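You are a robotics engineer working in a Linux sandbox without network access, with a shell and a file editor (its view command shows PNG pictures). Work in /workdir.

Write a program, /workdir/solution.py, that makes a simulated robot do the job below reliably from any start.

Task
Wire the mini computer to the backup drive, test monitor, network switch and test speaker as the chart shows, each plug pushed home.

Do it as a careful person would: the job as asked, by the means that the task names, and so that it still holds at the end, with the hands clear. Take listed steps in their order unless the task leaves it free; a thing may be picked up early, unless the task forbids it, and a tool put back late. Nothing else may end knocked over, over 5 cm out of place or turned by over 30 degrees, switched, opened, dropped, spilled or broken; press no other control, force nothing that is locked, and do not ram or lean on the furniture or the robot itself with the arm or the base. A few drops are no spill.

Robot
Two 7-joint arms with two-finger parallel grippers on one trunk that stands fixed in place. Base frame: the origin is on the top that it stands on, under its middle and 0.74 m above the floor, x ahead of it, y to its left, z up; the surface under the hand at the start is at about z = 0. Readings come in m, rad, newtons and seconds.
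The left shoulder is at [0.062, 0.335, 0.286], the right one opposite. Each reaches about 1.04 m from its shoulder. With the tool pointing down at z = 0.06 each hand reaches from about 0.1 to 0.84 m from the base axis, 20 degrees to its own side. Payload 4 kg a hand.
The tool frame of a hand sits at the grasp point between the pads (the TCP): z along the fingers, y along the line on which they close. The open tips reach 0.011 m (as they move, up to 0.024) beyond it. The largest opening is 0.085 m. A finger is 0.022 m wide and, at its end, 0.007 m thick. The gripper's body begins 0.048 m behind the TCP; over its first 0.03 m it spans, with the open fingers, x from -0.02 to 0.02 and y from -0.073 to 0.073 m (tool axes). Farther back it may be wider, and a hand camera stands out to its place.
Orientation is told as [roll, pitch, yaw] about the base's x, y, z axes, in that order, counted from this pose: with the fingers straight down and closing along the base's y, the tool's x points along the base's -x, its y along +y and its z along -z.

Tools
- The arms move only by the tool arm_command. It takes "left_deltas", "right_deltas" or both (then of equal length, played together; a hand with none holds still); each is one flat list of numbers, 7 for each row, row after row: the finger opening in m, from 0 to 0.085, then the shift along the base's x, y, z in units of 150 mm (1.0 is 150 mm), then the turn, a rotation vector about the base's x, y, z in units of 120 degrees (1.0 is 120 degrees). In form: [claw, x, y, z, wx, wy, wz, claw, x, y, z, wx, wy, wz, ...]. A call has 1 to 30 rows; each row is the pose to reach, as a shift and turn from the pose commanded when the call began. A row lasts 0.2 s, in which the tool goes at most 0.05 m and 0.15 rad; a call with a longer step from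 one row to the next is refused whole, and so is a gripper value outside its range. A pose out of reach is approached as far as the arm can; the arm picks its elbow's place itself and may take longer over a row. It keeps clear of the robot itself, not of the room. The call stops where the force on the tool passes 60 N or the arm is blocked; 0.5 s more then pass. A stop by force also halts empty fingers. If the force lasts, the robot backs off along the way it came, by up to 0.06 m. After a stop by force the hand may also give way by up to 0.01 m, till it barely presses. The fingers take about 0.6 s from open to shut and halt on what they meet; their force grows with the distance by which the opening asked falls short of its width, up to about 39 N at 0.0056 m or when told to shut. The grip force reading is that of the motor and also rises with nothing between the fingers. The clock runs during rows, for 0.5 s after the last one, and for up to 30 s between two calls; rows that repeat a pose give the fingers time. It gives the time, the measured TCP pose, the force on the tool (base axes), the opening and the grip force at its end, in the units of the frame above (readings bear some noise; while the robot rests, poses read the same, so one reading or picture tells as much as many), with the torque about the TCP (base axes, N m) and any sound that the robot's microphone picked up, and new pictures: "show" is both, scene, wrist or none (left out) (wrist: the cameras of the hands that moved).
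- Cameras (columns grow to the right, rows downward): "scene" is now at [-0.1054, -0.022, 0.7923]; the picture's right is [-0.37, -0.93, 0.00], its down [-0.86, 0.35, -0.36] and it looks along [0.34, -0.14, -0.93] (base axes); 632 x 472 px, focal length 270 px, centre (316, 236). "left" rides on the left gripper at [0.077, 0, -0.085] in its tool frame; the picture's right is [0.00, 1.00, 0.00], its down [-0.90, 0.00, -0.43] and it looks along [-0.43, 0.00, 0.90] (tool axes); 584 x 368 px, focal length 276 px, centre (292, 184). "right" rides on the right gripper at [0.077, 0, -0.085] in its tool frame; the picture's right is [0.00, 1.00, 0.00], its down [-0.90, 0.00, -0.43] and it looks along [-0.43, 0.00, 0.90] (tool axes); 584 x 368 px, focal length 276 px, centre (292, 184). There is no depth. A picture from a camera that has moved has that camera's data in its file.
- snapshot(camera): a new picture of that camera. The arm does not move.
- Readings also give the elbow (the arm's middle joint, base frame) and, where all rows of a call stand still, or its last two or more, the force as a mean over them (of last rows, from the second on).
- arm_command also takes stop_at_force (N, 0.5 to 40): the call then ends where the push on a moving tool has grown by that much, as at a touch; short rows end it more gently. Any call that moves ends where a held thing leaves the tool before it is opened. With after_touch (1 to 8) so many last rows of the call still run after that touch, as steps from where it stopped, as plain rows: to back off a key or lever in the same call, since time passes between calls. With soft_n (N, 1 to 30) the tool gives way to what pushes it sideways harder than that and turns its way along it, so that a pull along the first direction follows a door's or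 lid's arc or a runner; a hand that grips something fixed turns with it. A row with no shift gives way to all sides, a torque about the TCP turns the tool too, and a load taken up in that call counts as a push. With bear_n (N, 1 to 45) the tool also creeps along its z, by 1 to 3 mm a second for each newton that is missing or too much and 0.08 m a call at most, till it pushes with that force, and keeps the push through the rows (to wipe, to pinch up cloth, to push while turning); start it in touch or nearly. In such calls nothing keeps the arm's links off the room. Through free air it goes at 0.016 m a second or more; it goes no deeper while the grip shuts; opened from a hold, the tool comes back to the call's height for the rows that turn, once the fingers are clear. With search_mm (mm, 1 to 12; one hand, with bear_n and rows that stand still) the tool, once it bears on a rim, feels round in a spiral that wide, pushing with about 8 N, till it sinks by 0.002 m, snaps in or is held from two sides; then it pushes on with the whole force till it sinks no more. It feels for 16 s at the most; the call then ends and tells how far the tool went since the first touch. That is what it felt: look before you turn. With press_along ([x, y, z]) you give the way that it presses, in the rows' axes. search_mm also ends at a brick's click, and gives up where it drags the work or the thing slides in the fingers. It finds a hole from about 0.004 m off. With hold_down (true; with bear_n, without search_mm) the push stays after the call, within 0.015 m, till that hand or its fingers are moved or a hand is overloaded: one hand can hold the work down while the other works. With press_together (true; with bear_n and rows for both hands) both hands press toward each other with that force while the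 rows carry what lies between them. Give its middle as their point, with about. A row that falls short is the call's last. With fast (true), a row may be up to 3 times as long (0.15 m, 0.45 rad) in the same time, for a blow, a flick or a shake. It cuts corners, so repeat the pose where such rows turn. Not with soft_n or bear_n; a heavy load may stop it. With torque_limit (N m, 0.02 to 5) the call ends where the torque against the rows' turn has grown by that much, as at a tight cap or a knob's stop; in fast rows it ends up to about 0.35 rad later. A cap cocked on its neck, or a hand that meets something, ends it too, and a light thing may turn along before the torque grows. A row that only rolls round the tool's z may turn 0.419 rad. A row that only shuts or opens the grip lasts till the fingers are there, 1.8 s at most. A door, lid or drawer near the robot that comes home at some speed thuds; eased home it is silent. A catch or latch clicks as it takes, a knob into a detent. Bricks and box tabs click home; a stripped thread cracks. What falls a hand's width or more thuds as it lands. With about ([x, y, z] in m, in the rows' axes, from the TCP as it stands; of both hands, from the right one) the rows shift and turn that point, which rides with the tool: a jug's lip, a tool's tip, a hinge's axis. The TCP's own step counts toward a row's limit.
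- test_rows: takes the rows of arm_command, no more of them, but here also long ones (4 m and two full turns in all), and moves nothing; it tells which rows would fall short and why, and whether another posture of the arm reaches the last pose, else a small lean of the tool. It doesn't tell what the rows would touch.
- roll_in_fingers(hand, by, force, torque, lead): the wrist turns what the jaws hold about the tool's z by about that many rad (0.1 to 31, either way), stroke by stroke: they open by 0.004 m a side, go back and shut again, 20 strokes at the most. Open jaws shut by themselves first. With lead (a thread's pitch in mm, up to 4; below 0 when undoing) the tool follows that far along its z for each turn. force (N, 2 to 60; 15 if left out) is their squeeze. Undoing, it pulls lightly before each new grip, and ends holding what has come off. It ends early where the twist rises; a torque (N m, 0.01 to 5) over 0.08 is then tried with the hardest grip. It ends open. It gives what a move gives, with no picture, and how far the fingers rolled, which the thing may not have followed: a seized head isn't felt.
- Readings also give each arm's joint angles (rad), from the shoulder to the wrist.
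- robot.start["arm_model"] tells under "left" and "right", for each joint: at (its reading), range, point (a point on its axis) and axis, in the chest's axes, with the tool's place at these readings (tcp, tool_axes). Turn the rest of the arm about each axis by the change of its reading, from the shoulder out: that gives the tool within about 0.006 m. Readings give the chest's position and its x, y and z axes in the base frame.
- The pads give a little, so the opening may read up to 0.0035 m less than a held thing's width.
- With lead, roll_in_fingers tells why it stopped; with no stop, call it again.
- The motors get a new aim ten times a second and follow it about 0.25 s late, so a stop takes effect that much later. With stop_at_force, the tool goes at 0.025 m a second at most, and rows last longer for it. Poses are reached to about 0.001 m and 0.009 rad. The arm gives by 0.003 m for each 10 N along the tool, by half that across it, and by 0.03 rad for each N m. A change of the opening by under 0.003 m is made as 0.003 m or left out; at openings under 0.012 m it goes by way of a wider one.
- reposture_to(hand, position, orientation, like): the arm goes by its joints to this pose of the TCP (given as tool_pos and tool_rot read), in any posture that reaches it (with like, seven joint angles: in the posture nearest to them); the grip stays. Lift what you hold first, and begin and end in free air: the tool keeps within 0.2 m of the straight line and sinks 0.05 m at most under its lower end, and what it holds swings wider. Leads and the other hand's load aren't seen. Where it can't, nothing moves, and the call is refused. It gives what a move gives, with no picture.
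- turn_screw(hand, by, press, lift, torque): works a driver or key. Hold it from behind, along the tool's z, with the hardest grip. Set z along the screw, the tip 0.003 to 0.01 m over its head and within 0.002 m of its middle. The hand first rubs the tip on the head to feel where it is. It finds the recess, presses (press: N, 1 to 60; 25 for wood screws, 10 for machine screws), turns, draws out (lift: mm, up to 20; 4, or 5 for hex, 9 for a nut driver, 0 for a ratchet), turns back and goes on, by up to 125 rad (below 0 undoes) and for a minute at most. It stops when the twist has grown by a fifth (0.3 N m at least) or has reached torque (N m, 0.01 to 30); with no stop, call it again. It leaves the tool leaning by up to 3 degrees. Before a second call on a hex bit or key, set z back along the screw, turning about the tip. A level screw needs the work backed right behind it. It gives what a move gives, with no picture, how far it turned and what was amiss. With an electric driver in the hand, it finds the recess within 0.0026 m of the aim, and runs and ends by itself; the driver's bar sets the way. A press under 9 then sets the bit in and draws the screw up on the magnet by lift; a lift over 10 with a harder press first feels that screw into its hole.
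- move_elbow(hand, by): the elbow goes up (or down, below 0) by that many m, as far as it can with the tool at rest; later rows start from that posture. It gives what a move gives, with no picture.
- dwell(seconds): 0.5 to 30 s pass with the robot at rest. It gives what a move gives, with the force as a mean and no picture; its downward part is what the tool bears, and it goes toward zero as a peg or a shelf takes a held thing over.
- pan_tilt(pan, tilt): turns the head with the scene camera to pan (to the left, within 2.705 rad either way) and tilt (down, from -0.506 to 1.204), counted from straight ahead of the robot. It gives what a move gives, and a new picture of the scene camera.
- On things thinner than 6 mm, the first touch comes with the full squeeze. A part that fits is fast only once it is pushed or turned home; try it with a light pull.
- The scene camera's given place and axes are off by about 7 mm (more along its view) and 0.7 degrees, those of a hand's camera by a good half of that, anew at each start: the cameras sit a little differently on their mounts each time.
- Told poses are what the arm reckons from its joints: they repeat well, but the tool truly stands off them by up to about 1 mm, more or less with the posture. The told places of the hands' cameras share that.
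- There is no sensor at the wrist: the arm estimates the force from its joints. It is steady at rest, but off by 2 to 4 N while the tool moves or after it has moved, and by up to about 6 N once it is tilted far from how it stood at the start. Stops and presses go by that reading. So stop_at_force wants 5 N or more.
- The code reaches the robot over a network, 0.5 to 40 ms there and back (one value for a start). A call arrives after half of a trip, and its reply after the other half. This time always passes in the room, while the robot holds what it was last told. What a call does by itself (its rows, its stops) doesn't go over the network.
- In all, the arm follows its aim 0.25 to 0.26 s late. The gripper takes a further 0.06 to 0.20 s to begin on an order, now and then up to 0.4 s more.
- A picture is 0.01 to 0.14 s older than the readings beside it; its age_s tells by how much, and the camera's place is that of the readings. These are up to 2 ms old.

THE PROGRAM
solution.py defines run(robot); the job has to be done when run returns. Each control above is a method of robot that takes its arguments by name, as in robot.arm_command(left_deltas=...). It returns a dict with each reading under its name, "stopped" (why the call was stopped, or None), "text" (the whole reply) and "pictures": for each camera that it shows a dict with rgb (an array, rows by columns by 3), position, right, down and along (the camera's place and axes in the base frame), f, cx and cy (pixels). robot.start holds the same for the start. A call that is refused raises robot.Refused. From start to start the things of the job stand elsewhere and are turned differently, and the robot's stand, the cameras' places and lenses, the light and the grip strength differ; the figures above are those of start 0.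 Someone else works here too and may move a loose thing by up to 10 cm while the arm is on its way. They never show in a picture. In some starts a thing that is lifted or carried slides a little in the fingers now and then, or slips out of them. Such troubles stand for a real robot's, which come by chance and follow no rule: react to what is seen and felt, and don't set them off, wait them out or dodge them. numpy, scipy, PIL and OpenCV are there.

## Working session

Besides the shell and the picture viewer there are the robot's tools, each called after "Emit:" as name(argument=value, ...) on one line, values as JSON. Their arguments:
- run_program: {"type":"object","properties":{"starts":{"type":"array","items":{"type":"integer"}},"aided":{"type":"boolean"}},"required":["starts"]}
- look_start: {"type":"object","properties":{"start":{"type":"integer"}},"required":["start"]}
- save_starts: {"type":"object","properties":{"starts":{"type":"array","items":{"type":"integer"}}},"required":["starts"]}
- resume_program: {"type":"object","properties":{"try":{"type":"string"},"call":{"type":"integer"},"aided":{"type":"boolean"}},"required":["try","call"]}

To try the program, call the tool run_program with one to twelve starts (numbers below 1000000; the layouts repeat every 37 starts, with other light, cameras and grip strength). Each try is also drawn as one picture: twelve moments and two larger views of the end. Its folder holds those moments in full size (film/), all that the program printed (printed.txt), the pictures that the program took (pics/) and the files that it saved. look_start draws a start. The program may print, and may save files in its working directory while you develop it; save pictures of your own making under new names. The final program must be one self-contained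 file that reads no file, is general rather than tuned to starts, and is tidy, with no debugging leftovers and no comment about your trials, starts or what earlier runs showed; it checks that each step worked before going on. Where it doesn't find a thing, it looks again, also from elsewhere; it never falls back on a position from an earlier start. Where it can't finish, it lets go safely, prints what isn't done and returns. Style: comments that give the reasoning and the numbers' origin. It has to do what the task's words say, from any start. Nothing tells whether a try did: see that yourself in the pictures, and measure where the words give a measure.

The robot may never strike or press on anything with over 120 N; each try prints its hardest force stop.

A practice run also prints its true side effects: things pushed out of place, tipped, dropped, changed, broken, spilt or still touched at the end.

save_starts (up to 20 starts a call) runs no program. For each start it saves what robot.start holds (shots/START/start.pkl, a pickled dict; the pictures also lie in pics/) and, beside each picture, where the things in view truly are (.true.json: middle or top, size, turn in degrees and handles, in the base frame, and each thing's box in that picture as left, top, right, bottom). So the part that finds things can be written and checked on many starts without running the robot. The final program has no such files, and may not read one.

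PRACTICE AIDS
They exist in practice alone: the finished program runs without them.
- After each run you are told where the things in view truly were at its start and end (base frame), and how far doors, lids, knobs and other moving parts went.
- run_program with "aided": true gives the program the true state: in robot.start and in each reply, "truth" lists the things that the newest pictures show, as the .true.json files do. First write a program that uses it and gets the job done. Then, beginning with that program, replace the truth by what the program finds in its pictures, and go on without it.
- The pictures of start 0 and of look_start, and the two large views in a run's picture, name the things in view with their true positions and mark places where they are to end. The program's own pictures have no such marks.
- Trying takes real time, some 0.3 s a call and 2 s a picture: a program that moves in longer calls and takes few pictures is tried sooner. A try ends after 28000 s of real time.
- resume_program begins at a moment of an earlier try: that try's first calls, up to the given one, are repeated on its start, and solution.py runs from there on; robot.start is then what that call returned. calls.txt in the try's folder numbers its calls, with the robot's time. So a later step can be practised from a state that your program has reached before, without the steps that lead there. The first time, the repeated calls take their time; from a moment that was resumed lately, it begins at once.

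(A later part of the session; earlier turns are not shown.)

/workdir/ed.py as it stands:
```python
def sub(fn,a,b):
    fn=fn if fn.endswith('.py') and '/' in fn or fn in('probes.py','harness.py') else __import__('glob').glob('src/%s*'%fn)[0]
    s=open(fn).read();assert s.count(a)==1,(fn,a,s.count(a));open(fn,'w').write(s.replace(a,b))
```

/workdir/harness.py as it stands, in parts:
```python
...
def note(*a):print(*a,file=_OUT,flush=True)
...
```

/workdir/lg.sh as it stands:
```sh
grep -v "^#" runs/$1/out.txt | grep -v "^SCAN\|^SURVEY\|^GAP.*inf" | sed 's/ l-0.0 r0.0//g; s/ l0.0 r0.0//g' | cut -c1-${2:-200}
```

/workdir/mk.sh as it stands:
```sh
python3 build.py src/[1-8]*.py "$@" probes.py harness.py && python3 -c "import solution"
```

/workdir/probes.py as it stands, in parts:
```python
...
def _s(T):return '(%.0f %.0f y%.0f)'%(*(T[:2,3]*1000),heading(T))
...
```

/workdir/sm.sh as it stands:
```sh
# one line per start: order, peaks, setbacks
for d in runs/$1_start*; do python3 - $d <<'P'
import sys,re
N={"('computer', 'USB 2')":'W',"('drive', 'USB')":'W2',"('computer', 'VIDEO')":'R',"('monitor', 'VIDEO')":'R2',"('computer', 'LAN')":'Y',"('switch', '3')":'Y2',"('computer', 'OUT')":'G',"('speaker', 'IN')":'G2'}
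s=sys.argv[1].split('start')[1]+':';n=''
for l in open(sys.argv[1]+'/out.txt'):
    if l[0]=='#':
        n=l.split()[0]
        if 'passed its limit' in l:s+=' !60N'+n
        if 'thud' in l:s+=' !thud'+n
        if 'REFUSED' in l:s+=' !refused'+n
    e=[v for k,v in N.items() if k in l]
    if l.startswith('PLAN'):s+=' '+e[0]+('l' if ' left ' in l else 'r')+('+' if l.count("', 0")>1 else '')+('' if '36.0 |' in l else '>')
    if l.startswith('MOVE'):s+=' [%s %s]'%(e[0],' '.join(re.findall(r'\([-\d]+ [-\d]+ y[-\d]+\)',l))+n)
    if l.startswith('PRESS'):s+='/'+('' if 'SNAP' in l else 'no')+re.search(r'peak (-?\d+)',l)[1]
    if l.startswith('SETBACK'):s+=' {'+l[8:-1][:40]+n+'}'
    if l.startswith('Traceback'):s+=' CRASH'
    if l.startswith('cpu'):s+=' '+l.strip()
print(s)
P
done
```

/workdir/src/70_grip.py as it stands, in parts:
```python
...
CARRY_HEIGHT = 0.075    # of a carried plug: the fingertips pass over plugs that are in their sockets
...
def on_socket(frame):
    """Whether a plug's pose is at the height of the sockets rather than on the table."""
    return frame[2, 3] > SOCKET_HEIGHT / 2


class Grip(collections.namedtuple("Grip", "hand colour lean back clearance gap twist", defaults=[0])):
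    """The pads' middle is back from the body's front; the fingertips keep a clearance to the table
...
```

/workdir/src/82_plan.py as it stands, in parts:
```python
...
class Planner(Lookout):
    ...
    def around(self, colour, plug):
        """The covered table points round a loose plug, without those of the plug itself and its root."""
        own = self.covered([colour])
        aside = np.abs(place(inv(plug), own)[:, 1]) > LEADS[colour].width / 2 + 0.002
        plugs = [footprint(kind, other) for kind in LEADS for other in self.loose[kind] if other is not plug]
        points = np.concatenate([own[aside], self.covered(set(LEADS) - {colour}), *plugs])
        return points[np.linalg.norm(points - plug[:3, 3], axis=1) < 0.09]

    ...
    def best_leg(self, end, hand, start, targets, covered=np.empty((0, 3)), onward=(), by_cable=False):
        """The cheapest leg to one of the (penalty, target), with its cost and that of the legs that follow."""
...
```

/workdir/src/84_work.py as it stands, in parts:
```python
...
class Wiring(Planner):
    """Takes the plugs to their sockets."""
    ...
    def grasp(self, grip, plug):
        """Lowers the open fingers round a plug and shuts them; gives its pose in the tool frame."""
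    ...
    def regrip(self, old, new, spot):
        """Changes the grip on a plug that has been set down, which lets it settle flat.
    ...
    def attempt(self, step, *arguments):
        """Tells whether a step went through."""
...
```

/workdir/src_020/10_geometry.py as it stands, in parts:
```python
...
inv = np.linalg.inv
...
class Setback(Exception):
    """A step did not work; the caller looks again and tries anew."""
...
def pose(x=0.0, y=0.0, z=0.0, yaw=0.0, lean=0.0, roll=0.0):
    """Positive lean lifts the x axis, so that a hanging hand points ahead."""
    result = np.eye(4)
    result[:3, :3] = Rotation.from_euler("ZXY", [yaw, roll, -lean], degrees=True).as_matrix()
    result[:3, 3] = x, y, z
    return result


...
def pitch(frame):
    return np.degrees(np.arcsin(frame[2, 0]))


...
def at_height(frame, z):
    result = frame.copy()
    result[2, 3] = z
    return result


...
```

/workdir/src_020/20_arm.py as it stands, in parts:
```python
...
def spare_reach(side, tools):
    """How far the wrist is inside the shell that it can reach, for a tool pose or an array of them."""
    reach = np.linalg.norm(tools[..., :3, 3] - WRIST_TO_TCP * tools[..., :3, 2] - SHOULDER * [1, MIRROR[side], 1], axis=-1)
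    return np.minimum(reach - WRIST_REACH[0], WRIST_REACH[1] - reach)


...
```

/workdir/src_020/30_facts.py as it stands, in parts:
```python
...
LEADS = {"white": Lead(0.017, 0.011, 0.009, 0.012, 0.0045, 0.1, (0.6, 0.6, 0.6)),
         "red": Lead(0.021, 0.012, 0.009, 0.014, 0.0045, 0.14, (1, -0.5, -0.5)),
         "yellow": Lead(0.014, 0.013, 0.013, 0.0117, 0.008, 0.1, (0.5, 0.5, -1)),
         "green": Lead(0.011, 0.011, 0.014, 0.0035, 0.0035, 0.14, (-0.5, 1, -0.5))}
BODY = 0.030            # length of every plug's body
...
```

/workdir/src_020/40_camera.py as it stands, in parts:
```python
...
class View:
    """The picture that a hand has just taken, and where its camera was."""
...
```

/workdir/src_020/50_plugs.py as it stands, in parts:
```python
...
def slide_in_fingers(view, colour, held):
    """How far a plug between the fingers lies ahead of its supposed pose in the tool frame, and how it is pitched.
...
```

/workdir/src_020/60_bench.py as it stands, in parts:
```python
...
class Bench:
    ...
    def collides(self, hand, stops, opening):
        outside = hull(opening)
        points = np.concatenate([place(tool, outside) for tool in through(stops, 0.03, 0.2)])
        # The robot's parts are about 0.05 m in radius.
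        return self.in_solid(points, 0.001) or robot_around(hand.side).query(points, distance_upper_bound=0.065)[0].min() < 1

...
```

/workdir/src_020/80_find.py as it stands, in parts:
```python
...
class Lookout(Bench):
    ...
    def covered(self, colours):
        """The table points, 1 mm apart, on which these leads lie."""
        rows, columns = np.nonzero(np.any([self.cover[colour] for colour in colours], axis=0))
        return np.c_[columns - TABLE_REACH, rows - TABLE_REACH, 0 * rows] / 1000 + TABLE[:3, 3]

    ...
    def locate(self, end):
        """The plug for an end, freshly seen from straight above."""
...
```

```bash
cd /workdir && cp src_020/70_grip.py src_020/82_plan.py src/ && python3 - <<'E'
from ed import sub
sub('70','at_height(self.start @ pose(-0.012), CARRY_HEIGHT)','at_height(pose(-0.012) @ self.start, CARRY_HEIGHT)')
sub('70','''APPROACH = 0.015        # from this far before the socket, it shows between the fingers
''','''APPROACH = 0.015        # from this far before the socket, it shows between the fingers
ON_CABLE = 0.055        # this far behind a body's front, the pads have the bare cable between them
''')
sub('70','''    """The grips worth trying on a way, each with a penalty for how far it is from the best one.

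    A plug that is only to be moved may also be taken by the cable behind it.
    """
    if on_socket(start) or on_socket(target):''','''    """The grips worth trying on a way, each with a penalty for how far it is from the best one."""
    if by_cable:
        choices = range(-40, 41, 10), (ON_CABLE,), (0.001,)
    elif on_socket(start) or on_socket(target):''')
sub('70','''    for lean in choices[0] if by_cable and not on_socket(start) else ():
        yield ((lean - 7) / 22) ** 2 + 2.5, Grip(hand, colour, lean, BODY + 0.028, 0.001, 0.005)
''','')
sub('82','''        return min((self.best_leg(end, hand, plug, spots, covered, by_cable=True) for hand in self.hands if spots),
                   key=first, default=(np.inf, None))
''','''        best = min((self.best_leg(end, hand, plug, spots, covered) for hand in self.hands if spots),
                   key=first, default=(np.inf, None))
        return best if best[0] < np.inf or on_socket(plug) else min(self.tows(end, plug), key=first, default=best)

    def tows(self, end, plug):
        """The (cost, leg) that draw a plug back from the devices by its cable, where no hand gets at its body.

        The cable is followed from the plug in steps of 12 mm, and held as if the plug were right ahead.
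        """
        points, frame = self.covered([end.colour]), plug @ pose(-BODY - 0.012)
        for step in range(12):
            x, y, _ = place(inv(frame), points).T
            onward = (np.abs(np.hypot(x, y) - 0.012) < 0.003) & (x < -0.007)
            if not onward.any():
                return
            x, y = x[onward].mean(), y[onward].mean()
            frame = frame @ pose(x, y, yaw=np.degrees(np.arctan2(-y, -x)))
            start = frame @ pose(yaw=180 * (frame[0, 0] < 0)) @ pose(ON_CABLE)
            for hand in self.hands:
                yield self.best_leg(end, hand, start, [(0.3 * step, pose(-0.07) @ start)],
                                    self.around(end.colour, start), by_cable=True)
''')
sub('84','''    def regrip(self, old, new, spot):
        """Changes the grip on a plug that has been set down, which lets it settle flat.

        Its stiff cable would turn it away, so the pads stay within 2 mm of it.
        """''','''    def regrip(self, end, old, new, spot):
        """Changes the grip on a plug that has been set down, which lets it settle.

        Its stiff cable would turn it away, so the pads stay within 2 mm of it. A plug that has
        tipped before may be held askew by its cable even on the table: the hand then follows its pitch.
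        """''')
sub('84','''        shift, _ = slide_in_fingers(View(hand), colour, inv(hand.at) @ spot)
        return self.grasp(new, spot @ pose(shift))
''','''        shift, lean = slide_in_fingers(View(hand), colour, inv(hand.at) @ spot)
        rests_on = pose(-BODY * (lean > 0), 0, -LEADS[colour].height / 2)
        return self.grasp(new, spot @ pose(shift) @ pitched(rests_on, lean if self.tipped[end] else 0))
''')
sub('84','held = self.regrip(before.grip, leg.grip, leg.start)','held = self.regrip(end, before.grip, leg.grip, leg.start)')
sub('84','''            self.seated.discard(end)
        for before, leg in zip''','''            self.seated.discard(end)
        elif self.tipped[end] and len(legs) == 1 and on_socket(legs[0].target):
            held = self.regrip(end, legs[0].grip, legs[0].grip, hand.at @ held)
        for before, leg in zip''')
sub('84','''        # A socket straightens a plug by 5 degrees; one that is 10 off wedges. The light may
        # mislead, though, and would do so every time: after two fresh grips it is tried anyway.
        if abs(droop) > 6:
            self.tipped[end] += 1
            if self.tipped[end] % 3:
                raise Setback("the plug has tipped in the fingers")
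''','''        # A socket straightens a plug by 5 degrees; one that is 10 off wedges. First it gets a fresh
        # grip, then the hand makes up for the pitch, and then, as the light may mislead, it does not.
        if abs(droop) > 6:
            self.tipped[end] += 1
            level = held @ pitched(PIVOT, droop)
            tool = leg.target @ inv(level)
            if self.tipped[end] % 3 == 2 and self.can_stand(hand, tool, lead.width):
                held = level
            elif self.tipped[end] % 3:
                raise Setback("the plug has tipped in the fingers")
''')
sub('82','''            tool = plug @ grip.tool
            self.known[key] = (spare_reach(grip.hand.side, tool) > 0
                               and not self.collides(grip.hand, [tool], LEADS[grip.colour].width))
''','''            self.known[key] = self.can_stand(grip.hand, plug @ grip.tool, LEADS[grip.colour].width)
''')
sub('60','''    def cost(self, hand, stops, opening, in_touch=()):''','''    def can_stand(self, hand, tool, opening):
        return spare_reach(hand.side, tool) > 0 and not self.collides(hand, [tool], opening)

    def cost(self, hand, stops, opening, in_touch=()):''')
sub('50','''    # The front stays at its height while a cable lifts the rear or weighs it down.
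    turns = [pose(-0.004, lean=lean) @ pose(0.004) for lean in leans]
''','''    turns = [pitched(PIVOT, lean) for lean in leans]
''')
sub('50','''def body_corners(colour):''','''PIVOT = pose(-0.004)    # a held plug's front stays at its height while a cable lifts its rear or weighs it down


def body_corners(colour):''')
sub('10','''def place(frame, points):''','''def pitched(pivot, lean):
    return pivot @ pose(lean=lean) @ inv(pivot)


def place(frame, points):''')
sub('84','if hand.opening > 0.005 and not on_socket(leg.start):','if hand.opening > 0.001 and not on_socket(leg.start):')
E
cat > exp_cable.py <<'E'
# dev: the second plug of each lead is first towed by its cable
_conn0=Wiring.connect;_towed=set()
def _conn(self,end):
    if end.device!='computer' and end not in _towed:
        _towed.add(end);plug=self.locate(end);self.known.clear()
        cost,leg=min(self.tows(end,plug),key=first,default=(np.inf,None))
        note('TOW',tuple(end),'%.1f'%cost,*([leg.grip.hand.side,tuple(leg.grip)[2:],_s(plug),_s(leg.start)] if leg else []))
        if leg:self.attempt(self.take,end,plug,[leg])
    return _conn0(self,end)
Wiring.connect=_conn
E
sh mk.sh exp_cable.py; cat off.py | head -40 | cut -c1-200
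```

```text
import glob,os
for f in sorted(glob.glob('/workdir/src/[1-8]*.py')):exec(compile(open(f).read(),f,'exec'))
from dev import *
np.set_printoptions(precision=3,suppress=True,linewidth=200)
class FH(Hand):
    def __init__(s,rep,side=None,mount=None):
        rep=dec(rep);s.side=side or list(rep['pictures'])[0];s._read(rep);s.mount=mount
def ps(T):
    e=Rotation.from_matrix(T[:3,:3]).as_euler('ZXY',degrees=True)
    return '(%.1f %.1f %.1f | y%.1f l%.1f r%.1f)'%(*(T[:3,3]*1000),e[0],-e[2],e[1])
def views(run):
    "list of (n,tag,View,reply) with calibrated mounts"
    L=[(n,r,FH(r)) for n,name,kw,r in load(run)[1:] if r['pictures']];M={}
    for side in('left','right'):
        V=[View(h) for n,r,h in L if h.side==side and (r.get('tag') in('cal','plugs','chart') if run<'008' else r.get('tag')=='cal')]
        M[side]=fit_mount(V) if V else None
        if V and M[side] is None:print('no mount',run,side)
    for n,r,h in L:h.mount=M[h.side]
    return [(n,r.get('tag'),View(h),r) for n,r,h in L]
def old(run):
    L=pickle.load(open(f'runs/{run}/log.pkl','rb'))
    M=pickle.load(open('m0.pkl','rb'))
    return [(i,t,View(FH(r,s,M[s])),r) for i,(s,t,r) in enumerate(L)]
def tdev(rep,name):
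    for t in rep['truth']:
        if name in t['name'] and 'yaw' in t and 'plug' not in t['name']:return pose(*t['centre'][:2],yaw=t['yaw']+90)@pose(-.06)
def tplugs(rep,col):
    return [pose(*t['centre'][:2],t['centre'][2],yaw=t['yaw']+90)@pose(.015-LEADS[col].tip/2) for t in rep['truth'] if t['name']==col+' plug']
SURV=['007_start%d'%k for k in (1,4,9,11,14,15,17,19)]
```

Emit:
run_program(starts=[2,6], aided=true)

```text
start 2: the program ran to its end; ended at 1336 s after 570 calls; force stops 0; side effects: none; picture: runs/021_start2/film.png
truly, at the start (base frame, m): white usb lead middle [0.233, 0.102, 0.005]; white plug middle [0.327, 0.088, 0.006], turned -59.0 degrees; white plug middle [0.26, 0.19, 0.006], turned -58.0 degrees; red video lead middle [0.226, 0.106, 0.004]; red plug middle [0.327, -0.055, 0.006], turned -92.0 degrees; red plug middle [0.342, 0.258, 0.006], turned -92.0 degrees; yellow network lead middle [0.193, -0.143, 0.003]; yellow plug middle [0.264, -0.069, 0.007], turned -86.0 degrees; yellow plug middle [0.272, -0.209, 0.007], turned -86.0 degrees; green audio lead middle [0.181, -0.179, 0.003]; green plug middle [0.307, -0.02, 0.006], turned -95.0 degrees; green plug middle [0.278, -0.356, 0.006], turned -95.0 degrees; network switch middle [0.441, -0.211, 0.031], turned -86.0 degrees; test speaker middle [0.449, -0.356, 0.075], turned -84.0 degrees; backup drive middle [0.457, 0.18, 0.055], turned -93.0 degrees; mini computer middle [0.458, -0.001, 0.032], turned -90.0 degrees
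truly, at the end (base frame, m): white usb lead middle [0.319, 0.118, 0.03]; white plug middle [0.388, 0.062, 0.036], turned -86.0 degrees; white plug middle [0.388, 0.181, 0.036], turned -91.0 degrees; red video lead middle [0.28, 0.178, 0.014]; red plug middle [0.388, 0.023, 0.036], turned -90.0 degrees; red plug middle [0.388, 0.335, 0.036], turned -90.0 degrees; yellow network lead middle [0.317, -0.159, 0.031]; yellow plug middle [0.39, -0.087, 0.036], turned -91.0 degrees; yellow plug middle [0.391, -0.229, 0.036], turned -90.0 degrees; green audio lead middle [0.281, -0.187, 0.014]; green plug middle [0.391, -0.017, 0.036], turned -90.0 degrees; green plug middle [0.391, -0.357, 0.036], turned -90.0 degrees; security module middle [0.232, -0.709, 0.019], turned -90.0 degrees; coin cell middle [0.28, -0.759, 0.014], turned -90.0 degrees; flash module middle [0.28, -0.709, 0.024], turned -90.0 degrees
All plugs are home.

start 6: the program ran to its end; ended at 1240 s after 535 calls; force stops 0; side effects: none; picture: runs/021_start6/film.png
truly, at the start (base frame, m): white usb lead middle [0.238, 0.115, 0.003]; white plug middle [0.318, 0.068, 0.006], turned -81.0 degrees; white plug middle [0.298, 0.186, 0.006], turned -81.0 degrees; red video lead middle [0.172, 0.145, 0.003]; red plug middle [0.312, 0.016, 0.006], turned -78.0 degrees; red plug middle [0.244, 0.322, 0.006], turned -78.0 degrees; yellow network lead middle [0.197, -0.16, 0.003]; yellow plug middle [0.282, -0.104, 0.007], turned -100.0 degrees; yellow plug middle [0.259, -0.242, 0.007], turned -100.0 degrees; green audio lead middle [0.19, -0.24, 0.003]; green plug middle [0.271, -0.055, 0.006], turned -80.0 degrees; green plug middle [0.33, -0.386, 0.006], turned -80.0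 degrees; backup drive middle [0.435, 0.177, 0.055], turned -94.0 degrees; mini computer middle [0.458, -0.001, 0.032], turned -90.0 degrees; test monitor middle [0.458, 0.334, 0.101], turned -90.0 degrees; wiring chart middle [0.672, 0.024, 0.133], turned -93.0 degrees
truly, at the end (base frame, m): white usb lead middle [0.319, 0.115, 0.032]; white plug middle [0.388, 0.059, 0.036], turned -86.0 degrees; white plug middle [0.388, 0.175, 0.036], turned -90.0 degrees; red video lead middle [0.277, 0.186, 0.014]; red plug middle [0.388, 0.021, 0.035], turned -94.0 degrees; red plug middle [0.388, 0.335, 0.036], turned -90.0 degrees; yellow network lead middle [0.316, -0.163, 0.029]; yellow plug middle [0.39, -0.09, 0.036], turned -91.0 degrees; yellow plug middle [0.391, -0.236, 0.036], turned -90.0 degrees; green audio lead middle [0.282, -0.193, 0.014]; green plug middle [0.391, -0.02, 0.036], turned -90.0 degrees; green plug middle [0.391, -0.365, 0.036], turned -90.0 degrees; security module middle [0.232, -0.709, 0.019], turned -90.0 degrees; coin cell middle [0.28, -0.759, 0.014], turned -90.0 degrees; flash module middle [0.28, -0.709, 0.024], turned -90.0 degrees
All plugs are home.
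```

```bash
cd /workdir
sh sm.sh 021; for k in 2 6; do sh lg.sh 021_start$k 170 | grep -A2 "^TOW"; done; grep -n "TOW" -A14 runs/021_start2/out.txt | grep "#" | head -14 | cut -c1-200
```

```text
2: Wl/30 {the left arm was stopped on its way#120} W2r/18 Rr/24 R2r/17 Yr/19 Y2l/14 Gl/14 [G2 (217 -365 y-25) (251 -358 y0)#472] G2r> [G2 (254 -363 y-17) (301 -358 y0)#493] G2r> G2l+/21 cpu 107
6: Wl/23 W2r/19 Rr/16 {the right arm was stopped on its way#242} R2l+/28 Yl/16 {the left arm was stopped on its way#347} Y2l/16 Gl/24 G2r> G2l/24 cpu 97
TOW ('drive', 'USB') 0.5 left (20, 0.055, 0.001, 0.007) (275 198 y52) (273 201 y57)
HELD (0.1 0.0 -0.9 | y-0.0 l-0.1 r0.0) true (-1.8 -0.1 0.5 | y-2.2 l-0.0 r0.2)
SETBACK the left arm was stopped on its way
--
TOW ('monitor', 'VIDEO') 0.1 right (0, 0.055, 0.001, 0.007) (352 256 y-12) (353 254 y-14)
HELD (0.3 0.0 -0.2 | y-0.0 l-0.1 r0.0) true (-2.1 0.5 -0.0 | y1.1 l-0.0 r-0.1)
PLAN ('monitor', 'VIDEO') right ((10, 0.02, 0.001, 0.007), '(282 255 y-15)', '(399.0 335.0 36.0 | y0.3)', 0) cpu 54
--
TOW ('switch', '3') 0.3 left (10, 0.055, 0.001, 0.007) (293 -240 y-36) (292 -244 y-41)
HELD (0.2 0.0 -0.8 | y-0.0 l-0.1 r0.0) true (-1.0 1.6 0.5 | y2.4)
PLAN ('switch', '3') left ((5, 0.02, 0.001, 0.007), '(259 -219 y-23)', '(401.2 -230.3 36.0 | y0.0)', 0) cpu 63
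--
TOW ('speaker', 'IN') 3.9 right (-30, 0.055, 0.001, 0.007) (288 -358 y-9) (289 -358 y-8)
HELD (-0.6 0.0 -1.1 | y-0.0) true (-3.2 0.9 0.5 | y0.4 l0.0 r-0.0)
MOVE ('speaker', 'IN') 3.5 right (-20, 0.015, 0.001, 0.007) (217 -365 y-25) (251 -358 y0)
TOW ('drive', 'USB') 0.4 right (10, 0.055, 0.001, 0.007) (320 202 y33) (319 204 y36)
HELD (-0.2 0.0 -0.4 | y-0.0 l-0.1 r0.0) true (-1.7 -0.5 1.0 | y-1.7 l3.0 r0.1)
PLAN ('drive', 'USB') right ((5, 0.02, 0.001, 0.007), '(282 171 y14)', '(400.2 175.2 36.0 | y0.0)', 0) cpu 44
--
TOW ('monitor', 'VIDEO') 7.8 right (-40, 0.055, 0.001, 0.007) (256 325 y13) (161 191 y-65)
HELD (-0.0 0.0 -2.0 | y-0.0 l0.3 r0.0) true (-79.7 141.5 -0.2 | y76.5 l-0.1 r-0.0)
SETBACK the right arm was stopped on its way
--
TOW ('switch', '3') 0.1 left (10, 0.055, 0.001, 0.007) (276 -252 y-48) (274 -255 y-52)
HELD (-0.1 0.0 -0.2 | y-0.0 l-0.1 r0.0) true (-1.6 1.7 0.5 | y3.8 l-0.0 r-0.2)
SETBACK the left arm was stopped on its way
--
TOW ('speaker', 'IN') 3.1 right (-20, 0.055, 0.001, 0.007) (339 -388 y-13) (315 -387 y-19)
HELD (0.1 0.0 -1.0 | y-0.0 l-0.2 r0.0) true (20.6 5.6 0.5 | y5.5 l-0.0 r-0.1)
PLAN ('speaker', 'IN') right ((-10, 0.015, 0.001, 0.007), '(265 -394 y-25)', '(325.5 -325.1 5.5 | y-0.0)', 0) cpu 91
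130-#109 arm l t256 (284.5 175.5 270.7 | y-0.1 l-15.0 r-0.1) F [ 0.5  2.4 -0.6] o85.2 q [ 0.   0.2 -0.5  1.9 -0.1  1.4  2.6] ey0.33 
131-#110 rep l t261 (263.8 149.5 270.6 | y57.0 l19.8 r0.0) F [0. 1. 0.] o85.2 q [ 1.   0.1 -0.1  2.   0.3  1.3  1. ] ey0.31 
132-#111 arm l t263 (239.1 149.4 160.3 | y57.1 l20.0 r0.2) F [0.6 0.6 2.3] o30.9 q [ 1.1  0.2 -0.   2.2  0.4  0.9  0.7] ey0.24 
133-#112 arm l t267 (239.0 149.0 86.2 | y57.2 l20.0 r0.3) F [0.7 0.3 2.4] o30.9 q [ 1.1  0.4 -0.   2.3  0.5  0.7  0.6] ey0.17 PIC
134-#113 arm l t269 (239.0 148.9 56.1 | y57.2 l20.0 r0.3) F [0.6 0.6 2.9] o30.9 q [1.2 0.5 0.  2.3 0.6 0.5 0.5] ey0.14 
135-#114 arm l t270 (239.0 148.6 26.4 | y57.2 l20.0 r0.3) F [-0.3 -0.4  2.5] o30.9 q [1.2 0.6 0.1 2.4 0.6 0.4 0.4] ey0.10 
136-#115 arm l t272 (238.9 148.6 26.7 | y57.2 l20.1 r-0.2) F [0.8 0.2 3.2] o3.3 q [1.2 0.6 0.1 2.4 0.6 0.4 0.4] ey0.10 
138-#116 arm l t278 (191.1 145.6 96.5 | y57.4 l19.8 r-1.0) F [ 4.6 -3.1  0.3] o3.3 q [ 1.3  0.4 -0.1  2.4  0.5  0.7  0.4] ey0.18  stopped in row 7 (left hand): the force on the tool changed by as much
139-#117 arm l t281 (237.6 151.5 95.9 | y56.8 l20.5 r0.6) F [-0.5 -0.2  2.6] o3.3 q [ 1.1  0.4 -0.   2.3  0.5  0.7  0.6] ey0.18 
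140-#118 arm l t285 (237.4 151.9 27.1 | y56.9 l20.5 r0.8) F [-1.   0.7  1.8] o3.3 q [1.2 0.6 0.1 2.4 0.6 0.4 0.4] ey0.10 
141-#119 arm l t286 (236.7 155.2 26.9 | y56.3 l20.8 r1.6) F [1.1 0.8 0.6] o3.3 q [1.2 0.6 0.  2.4 0.6 0.5 0.4] ey0.10 
142-#120 arm l t287 (236.7 155.2 26.9 | y56.3 l20.9 r1.6) F [1.4 0.  1.7] o25.2 q [1.2 0.6 0.  2.4 0.6 0.5 0.4] ey0.10 
301-#252 arm r t543 (333.3 136.4 269.7 | y0.1 l-15.0 r0.2) F [0.4 0.  1.2] o85.2 q [ 0.9  0.7 -0.   1.  -0.2  1.6  2.2] ey-0.12 
302-#253 rep r t545 (305.8 142.7 270.1 | y-14.0 l0.1 r-0.1) F [ 2.2 -0.7 -0.6] o85.2 q [ 1.1  0.6 -0.   1.2  0.   1.4  1.8] ey-0.13 
```

```bash
cd /workdir && sed -i 's/pose(-0.07) @ start/pose(-0.06) @ start/' src/82_plan.py && sh mk.sh
```

```text
(no output)
```

Emit:
run_program(starts=[14,15,19], aided=true)

```text
start 14: the program ran to its end; ended at 1100 s after 508 calls; force stops 0; side effects: none; picture: runs/022_start14/film.png
truly, at the start (base frame, m): white usb lead middle [0.255, -0.016, 0.003]; white plug middle [0.347, -0.03, 0.006], turned -59.0 degrees; white plug middle [0.284, 0.073, 0.006], turned -58.0 degrees; red video lead middle [0.209, 0.186, 0.004]; red plug middle [0.314, 0.03, 0.006], turned -89.0 degrees; red plug middle [0.321, 0.342, 0.006], turned -90.0 degrees; yellow network lead middle [0.205, -0.129, 0.003]; yellow plug middle [0.295, -0.079, 0.007], turned -103.0 degrees; yellow plug middle [0.262, -0.215, 0.007], turned -103.0 degrees; green audio lead middle [0.176, -0.188, 0.003]; green plug middle [0.267, -0.007, 0.006], turned -82.0 degrees; green plug middle [0.308, -0.34, 0.006], turned -82.0 degrees; backup drive middle [0.458, 0.181, 0.055], turned -90.0 degrees; test monitor middle [0.458, 0.334, 0.101], turned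 -90.0 degrees; network switch middle [0.436, -0.222, 0.031], turned -92.0 degrees; test speaker middle [0.456, -0.356, 0.075], turned -89.0 degrees
truly, at the end (base frame, m): white usb lead middle [0.319, 0.119, 0.028]; white plug middle [0.388, 0.056, 0.036], turned -91.0 degrees; white plug middle [0.388, 0.181, 0.036], turned -90.0 degrees; red video lead middle [0.282, 0.175, 0.014]; red plug middle [0.388, 0.015, 0.036], turned -90.0 degrees; red plug middle [0.388, 0.335, 0.036], turned -90.0 degrees; yellow network lead middle [0.317, -0.167, 0.03]; yellow plug middle [0.39, -0.094, 0.036], turned -90.0 degrees; yellow plug middle [0.391, -0.239, 0.036], turned -90.0 degrees; green audio lead middle [0.278, -0.189, 0.013]; green plug middle [0.391, -0.025, 0.036], turned -90.0 degrees; green plug middle [0.391, -0.355, 0.036], turned -90.0 degrees; security module middle [0.232, -0.709, 0.019], turned -90.0 degrees; coin cell middle [0.28, -0.759, 0.014], turned -90.0 degrees; flash module middle [0.28, -0.709, 0.024], turned -90.0 degrees
All plugs are home.

start 15: the program ran to its end; ended at 1063 s after 484 calls; force stops 0; side effects: none; picture: runs/022_start15/film.png
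truly, at the start (base frame, m): white usb lead middle [0.163, 0.055, 0.003]; white plug middle [0.222, -0.016, 0.006], turned -100.0 degrees; white plug middle [0.244, 0.102, 0.006], turned -100.0 degrees; red video lead middle [0.131, 0.057, 0.003]; red plug middle [0.294, -0.042, 0.006], turned -66.0 degrees; red plug middle [0.167, 0.245, 0.006], turned -66.0 degrees; yellow network lead middle [0.219, -0.272, 0.003]; yellow plug middle [0.296, -0.204, 0.007], turned -92.0 degrees; yellow plug middle [0.292, -0.344, 0.007], turned -92.0 degrees; green audio lead middle [0.159, -0.29, 0.003]; green plug middle [0.296, -0.142, 0.006], turned -99.0 degrees; green plug middle [0.244, -0.474, 0.006], turned -99.0 degrees; wiring chart middle [0.608, -0.115, 0.133], turned -89.0 degrees; test speaker middle [0.4, -0.458, 0.075], turned -87.0 degrees; mini computer middle [0.408, -0.101, 0.032], turned -90.0 degrees; backup drive middle [0.394, 0.079, 0.055], turned -90.0 degrees
truly, at the end (base frame, m): white usb lead middle [0.267, 0.019, 0.031]; white plug middle [0.338, -0.04, 0.036], turned -90.0 degrees; white plug middle [0.338, 0.079, 0.036], turned -90.0 degrees; red video lead middle [0.231, 0.077, 0.015]; red plug middle [0.338, -0.08, 0.036], turned -90.0 degrees; red plug middle [0.338, 0.235, 0.036], turned -90.0 degrees; yellow network lead middle [0.264, -0.255, 0.03]; yellow plug middle [0.34, -0.19, 0.036], turned -90.0 degrees; yellow plug middle [0.34, -0.32, 0.036], turned -90.0 degrees; green audio lead middle [0.229, -0.281, 0.018]; green plug middle [0.341, -0.12, 0.036], turned -90.0 degrees; green plug middle [0.341, -0.458, 0.036], turned -91.0 degrees; network card middle [0.217, -0.747, 0.04], turned -90.0 degrees; security module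 middle [0.182, -0.809, 0.019], turned -90.0 degrees; flash module middle [0.23, -0.809, 0.024], turned -90.0 degrees; coin cell middle [0.23, -0.859, 0.014], turned -90.0 degrees
All plugs are home.

start 19: the program ran to its end; ended at 1172 s after 526 calls; force stops 0; side effects: none; picture: runs/022_start19/film.png
truly, at the start (base frame, m): white usb lead middle [0.25, 0.038, 0.006]; white plug middle [0.298, -0.036, 0.006], turned -88.0 degrees; white plug middle [0.293, 0.084, 0.006], turned -89.0 degrees; red video lead middle [0.192, 0.175, 0.003]; red plug middle [0.29, 0.013, 0.006], turned -87.0 degrees; red plug middle [0.276, 0.326, 0.006], turned -88.0 degrees; yellow network lead middle [0.159, -0.091, 0.005]; yellow plug middle [0.202, -0.007, 0.007], turned -74.0 degrees; yellow plug middle [0.256, -0.118, 0.007], turned -63.0 degrees; green audio lead middle [0.161, -0.131, 0.004]; green plug middle [0.251, 0.049, 0.006], turned -84.0 degrees; green plug middle [0.292, -0.286, 0.006], turned -85.0 degrees; backup drive middle [0.457, 0.176, 0.055], turned -90.0 degrees; mini computer middle [0.458, -0.001, 0.032], turned -90.0 degrees; network switch middle [0.45, -0.215, 0.031], turned -88.0 degrees; test monitor middle [0.458, 0.334, 0.101], turned -90.0 degrees
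truly, at the end (base frame, m): white usb lead middle [0.344, 0.134, 0.036]; white plug middle [0.388, 0.061, 0.036], turned -90.0 degrees; white plug middle [0.388, 0.176, 0.036], turned -90.0 degrees; red video lead middle [0.299, 0.186, 0.016]; red plug middle [0.388, 0.021, 0.036], turned -90.0 degrees; red plug middle [0.388, 0.335, 0.036], turned -90.0 degrees; yellow network lead middle [0.316, -0.16, 0.027]; yellow plug middle [0.39, -0.089, 0.036], turned -89.0 degrees; yellow plug middle [0.39, -0.233, 0.036], turned -91.0 degrees; green audio lead middle [0.293, -0.197, 0.021]; green plug middle [0.391, -0.019, 0.036], turned -90.0 degrees; green plug middle [0.391, -0.352, 0.036], turned -90.0 degrees; security module middle [0.232, -0.709, 0.019], turned -90.0 degrees; coin cell middle [0.28, -0.759, 0.014], turned -90.0 degrees; flash module middle [0.28, -0.709, 0.024], turned -90.0 degrees
All plugs are home.
```

```bash
cd /workdir; sh sm.sh 022
```

```text
14: Yl+ {the plug has slid in the fingers#93} Yl/21 [R (324 30 y1) (199 -44 y0)#146] Wl/20 [G (284 40 y28) (348 -24 y30)#211] W2l/16 Rl/15 R2r/25 Y2l/14 Gl/14 G2l+/18 cpu 77
15: Yl/17 Gl/21 [R (304 -37 y24) (299 -79 y0)#160] Wl/21 W2l/18 Rl/14 R2r+/19 Y2l/15 [G2 (252 -474 y-13) (275 -478 y0)#393] G2r> G2r+ {the right arm was stopped on its way#423} G2r+/23 cpu 76
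19: Yl/28 [G (260 51 y7) (223 2 y0)#116] Wl/24 W2l/18 [G (210 75 y33) (199 42 y0)#228] Rl/19 R2r/21 Y2l/15 Gl/24 [G2 (379 -307 y27) (197 -251 y85)#434] G2l> G2r> G2l/14 cpu 96
```

```bash
cd /workdir; grep -B14 "SETBACK the right arm was stopped" runs/022_start15/out.txt | cut -c1-230; grep -B8 "SETBACK the plug has slid" runs/022_start14/out.txt | grep -v "^#" | cut -c1-200; sh lg.sh 022_start19 200 | grep -A12 "MOVE ('speaker'" | cut -c1-170
```

```text
SCAN {'w': [], 'r': [], 'y': [], 'g': ['(276 -482 y-12)']}
PLAN ('speaker', 'IN') right ((0, 0.015, 0.001, 0.007), '(276 -482 y-12)', '(274.4 -457.3 5.5 | y60.0 l-0.0 r0.0)', 0) ((20, 0.02, 0.001, 0.007), '(274 -457 y60)', '(349.4 -457.3 36.0 | y-0.5 l-0.0 r30.0)', 0) cpu 69
#413 arm r t878 (279.4 -379.8 270.0 | y-0.0 l-15.0 r0.0) F [-2.6  1.7 -0.9] o85.1 q [ 1.2  0.2  1.6  2.  -0.1  1.4 -2.7] ey-0.25 
#414 rep r t881 (278.9 -379.7 270.2 | y-11.5 l0.1 r-0.2) F [-3.6  0.9  0.2] o85.1 q [ 1.6  0.4  2.3  2.1 -0.3  1.3 -2.5] ey-0.16 
#415 arm r t882 (261.2 -478.1 160.1 | y-11.8 l-0.1 r0.0) F [-1.4  0.2 -0.5] o25.0 q [ 1.5 -0.2  2.1  2.3  0.2  0.7 -2.9] ey-0.39 
#416 arm r t886 (261.7 -478.2 85.0 | y-11.9 l-0.1 r-0.2) F [-1.7  1.3 -0.1] o25.0 q [ 2.  -0.3  2.7  2.5  0.4  0.4 -3.1] ey-0.45 PIC
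#417 arm r t888 (260.5 -478.4 55.0 | y-11.9 l-0.1 r-0.2) F [-2.9  1.4  0.4] o25.0 q [ 2.2 -0.4  2.9  2.5  0.4  0.3 -3.1] ey-0.46 
#418 arm r t890 (259.8 -477.8 25.1 | y-11.9 l-0.1 r-0.3) F [-2.3  0.5  1.5] o25.0 q [ 2.3 -0.5  3.1  2.5  0.5  0.1 -3.1] ey-0.47 
#419 arm r t892 (260.7 -477.9 25.4 | y-11.9 l-0.1 r-0.3) F [-1.6  0.9  2. ] o10.9 q [ 2.3 -0.5  3.1  2.5  0.5  0.1 -3.1] ey-0.47 
HELD (0.0 0.0 -0.4 | y-0.0 l0.1 r0.0) true (0.6 -0.5 0.5 | y-0.1 l-0.0 r0.3)
#420 arm r t898 (267.5 -470.3 95.4 | y59.9 l-0.0 r-0.1) F [-2.9  2.5 -0.2] o11.2 q [ 1.9 -0.4  2.4  2.4  0.5  0.5 -2. ] ey-0.46 
#421 arm r t901 (267.0 -470.5 37.9 | y59.9 l-0.0 r-0.1) F [-2.3  2.2 -0.1] o10.9 q [ 2.2 -0.5  2.8  2.5  0.8  0.2 -2.2] ey-0.48  stopped in row 7 (right hand): the force on the tool changed by as much as was asked; the commanded p
#422 arm r t902 (266.9 -470.4 37.9 | y59.9 l-0.0 r-0.1) F [-2.3  2.  -0.1] o14.7 q [ 2.2 -0.5  2.8  2.5  0.8  0.2 -2.2] ey-0.48 
#423 arm r t904 (265.9 -472.8 36.0 | y60.2 l5.9 r0.2) F [-2.4  1.3  0.5] o14.7 q [ 1.9 -0.6  2.6  2.5  0.8  0.2 -2.1] ey-0.53 PIC stopped in row 3 (right hand): the force on the tool changed by as much as was asked; the commanded 
SETBACK the right arm was stopped on its way
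HELD (0.1 0.0 -0.6 | y-0.0 l0.0 r0.0) true (-10.8 -0.7 0.5 | y0.1 l0.0 r0.1)
CARRIED true (-10.6 -0.3 0.2 | y0.1 l-0.0 r0.0)
SHIFT -10.7 PITCH -3.0
SETBACK the plug has slid in the fingers
MOVE ('speaker', 'IN') 2.9 left (0, 0.055, 0.001, 0.007) (379 -307 y27) (197 -251 y85)
PLAN ('speaker', 'IN') left ((0, 0.055, 0.001, 0.007), '(257 -251 y85)', '(197.3 -250.8 5.5 | y84.7)', 0) cpu 83
HELD (0.4 0.0 -0.2 | y-0.0) true (-48.3 -127.2 0.8 | y-59.7 l0.1 r-0.1)
PLAN ('speaker', 'IN') right ((-10, 0.015, 0.001, 0.007), '(308 -370 y-7)', '(324.5 -331.3 5.5 | y-0.0)', 0) cpu 91
HELD (0.3 0.0 -0.1 | y-0.0 l0.2 r0.0) true (-0.2 0.0 0.5 | y0.2 l-0.0 r-0.2)
PLAN ('speaker', 'IN') left ((20, 0.02, 0.001, 0.007), '(325 -329 y10)', '(399.7 -351.1 36.0 | y-0.3)', 0) cpu 93
HELD (-0.0 0.0 -0.9 | y-0.0) true (-1.4 -1.1 0.5 | y-0.2 l-0.0 r-0.1)
CARRIED true (-0.9 -1.3 0.3 | y0.0 l0.1 r0.1)
SHIFT -1.2 PITCH 1.5
PRESS [0.  0.7] SNAP peak 14 [ 0.7  0.2 -0. ] [-14.   1.  -0.] -13.6:0 -11.9:3 -10.4:5 -9.1:4 -8.8:6 -6.0:6 -5.6:6 -5.0:8 -4.5:11 -4.1:10 -3.1:13 0.7:11 0.7:14
GAP ('computer', 'LAN') 0.00 true (-0.2 -0.6 0.0 | y1.0)
GAP ('computer', 'USB 2') -0.25 true (-0.2 -0.7 0.0 | y0.0)
GAP ('computer', 'VIDEO') -0.25 true (-0.2 -0.7 0.2 | y0.0 l1.0 r-0.0)
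```

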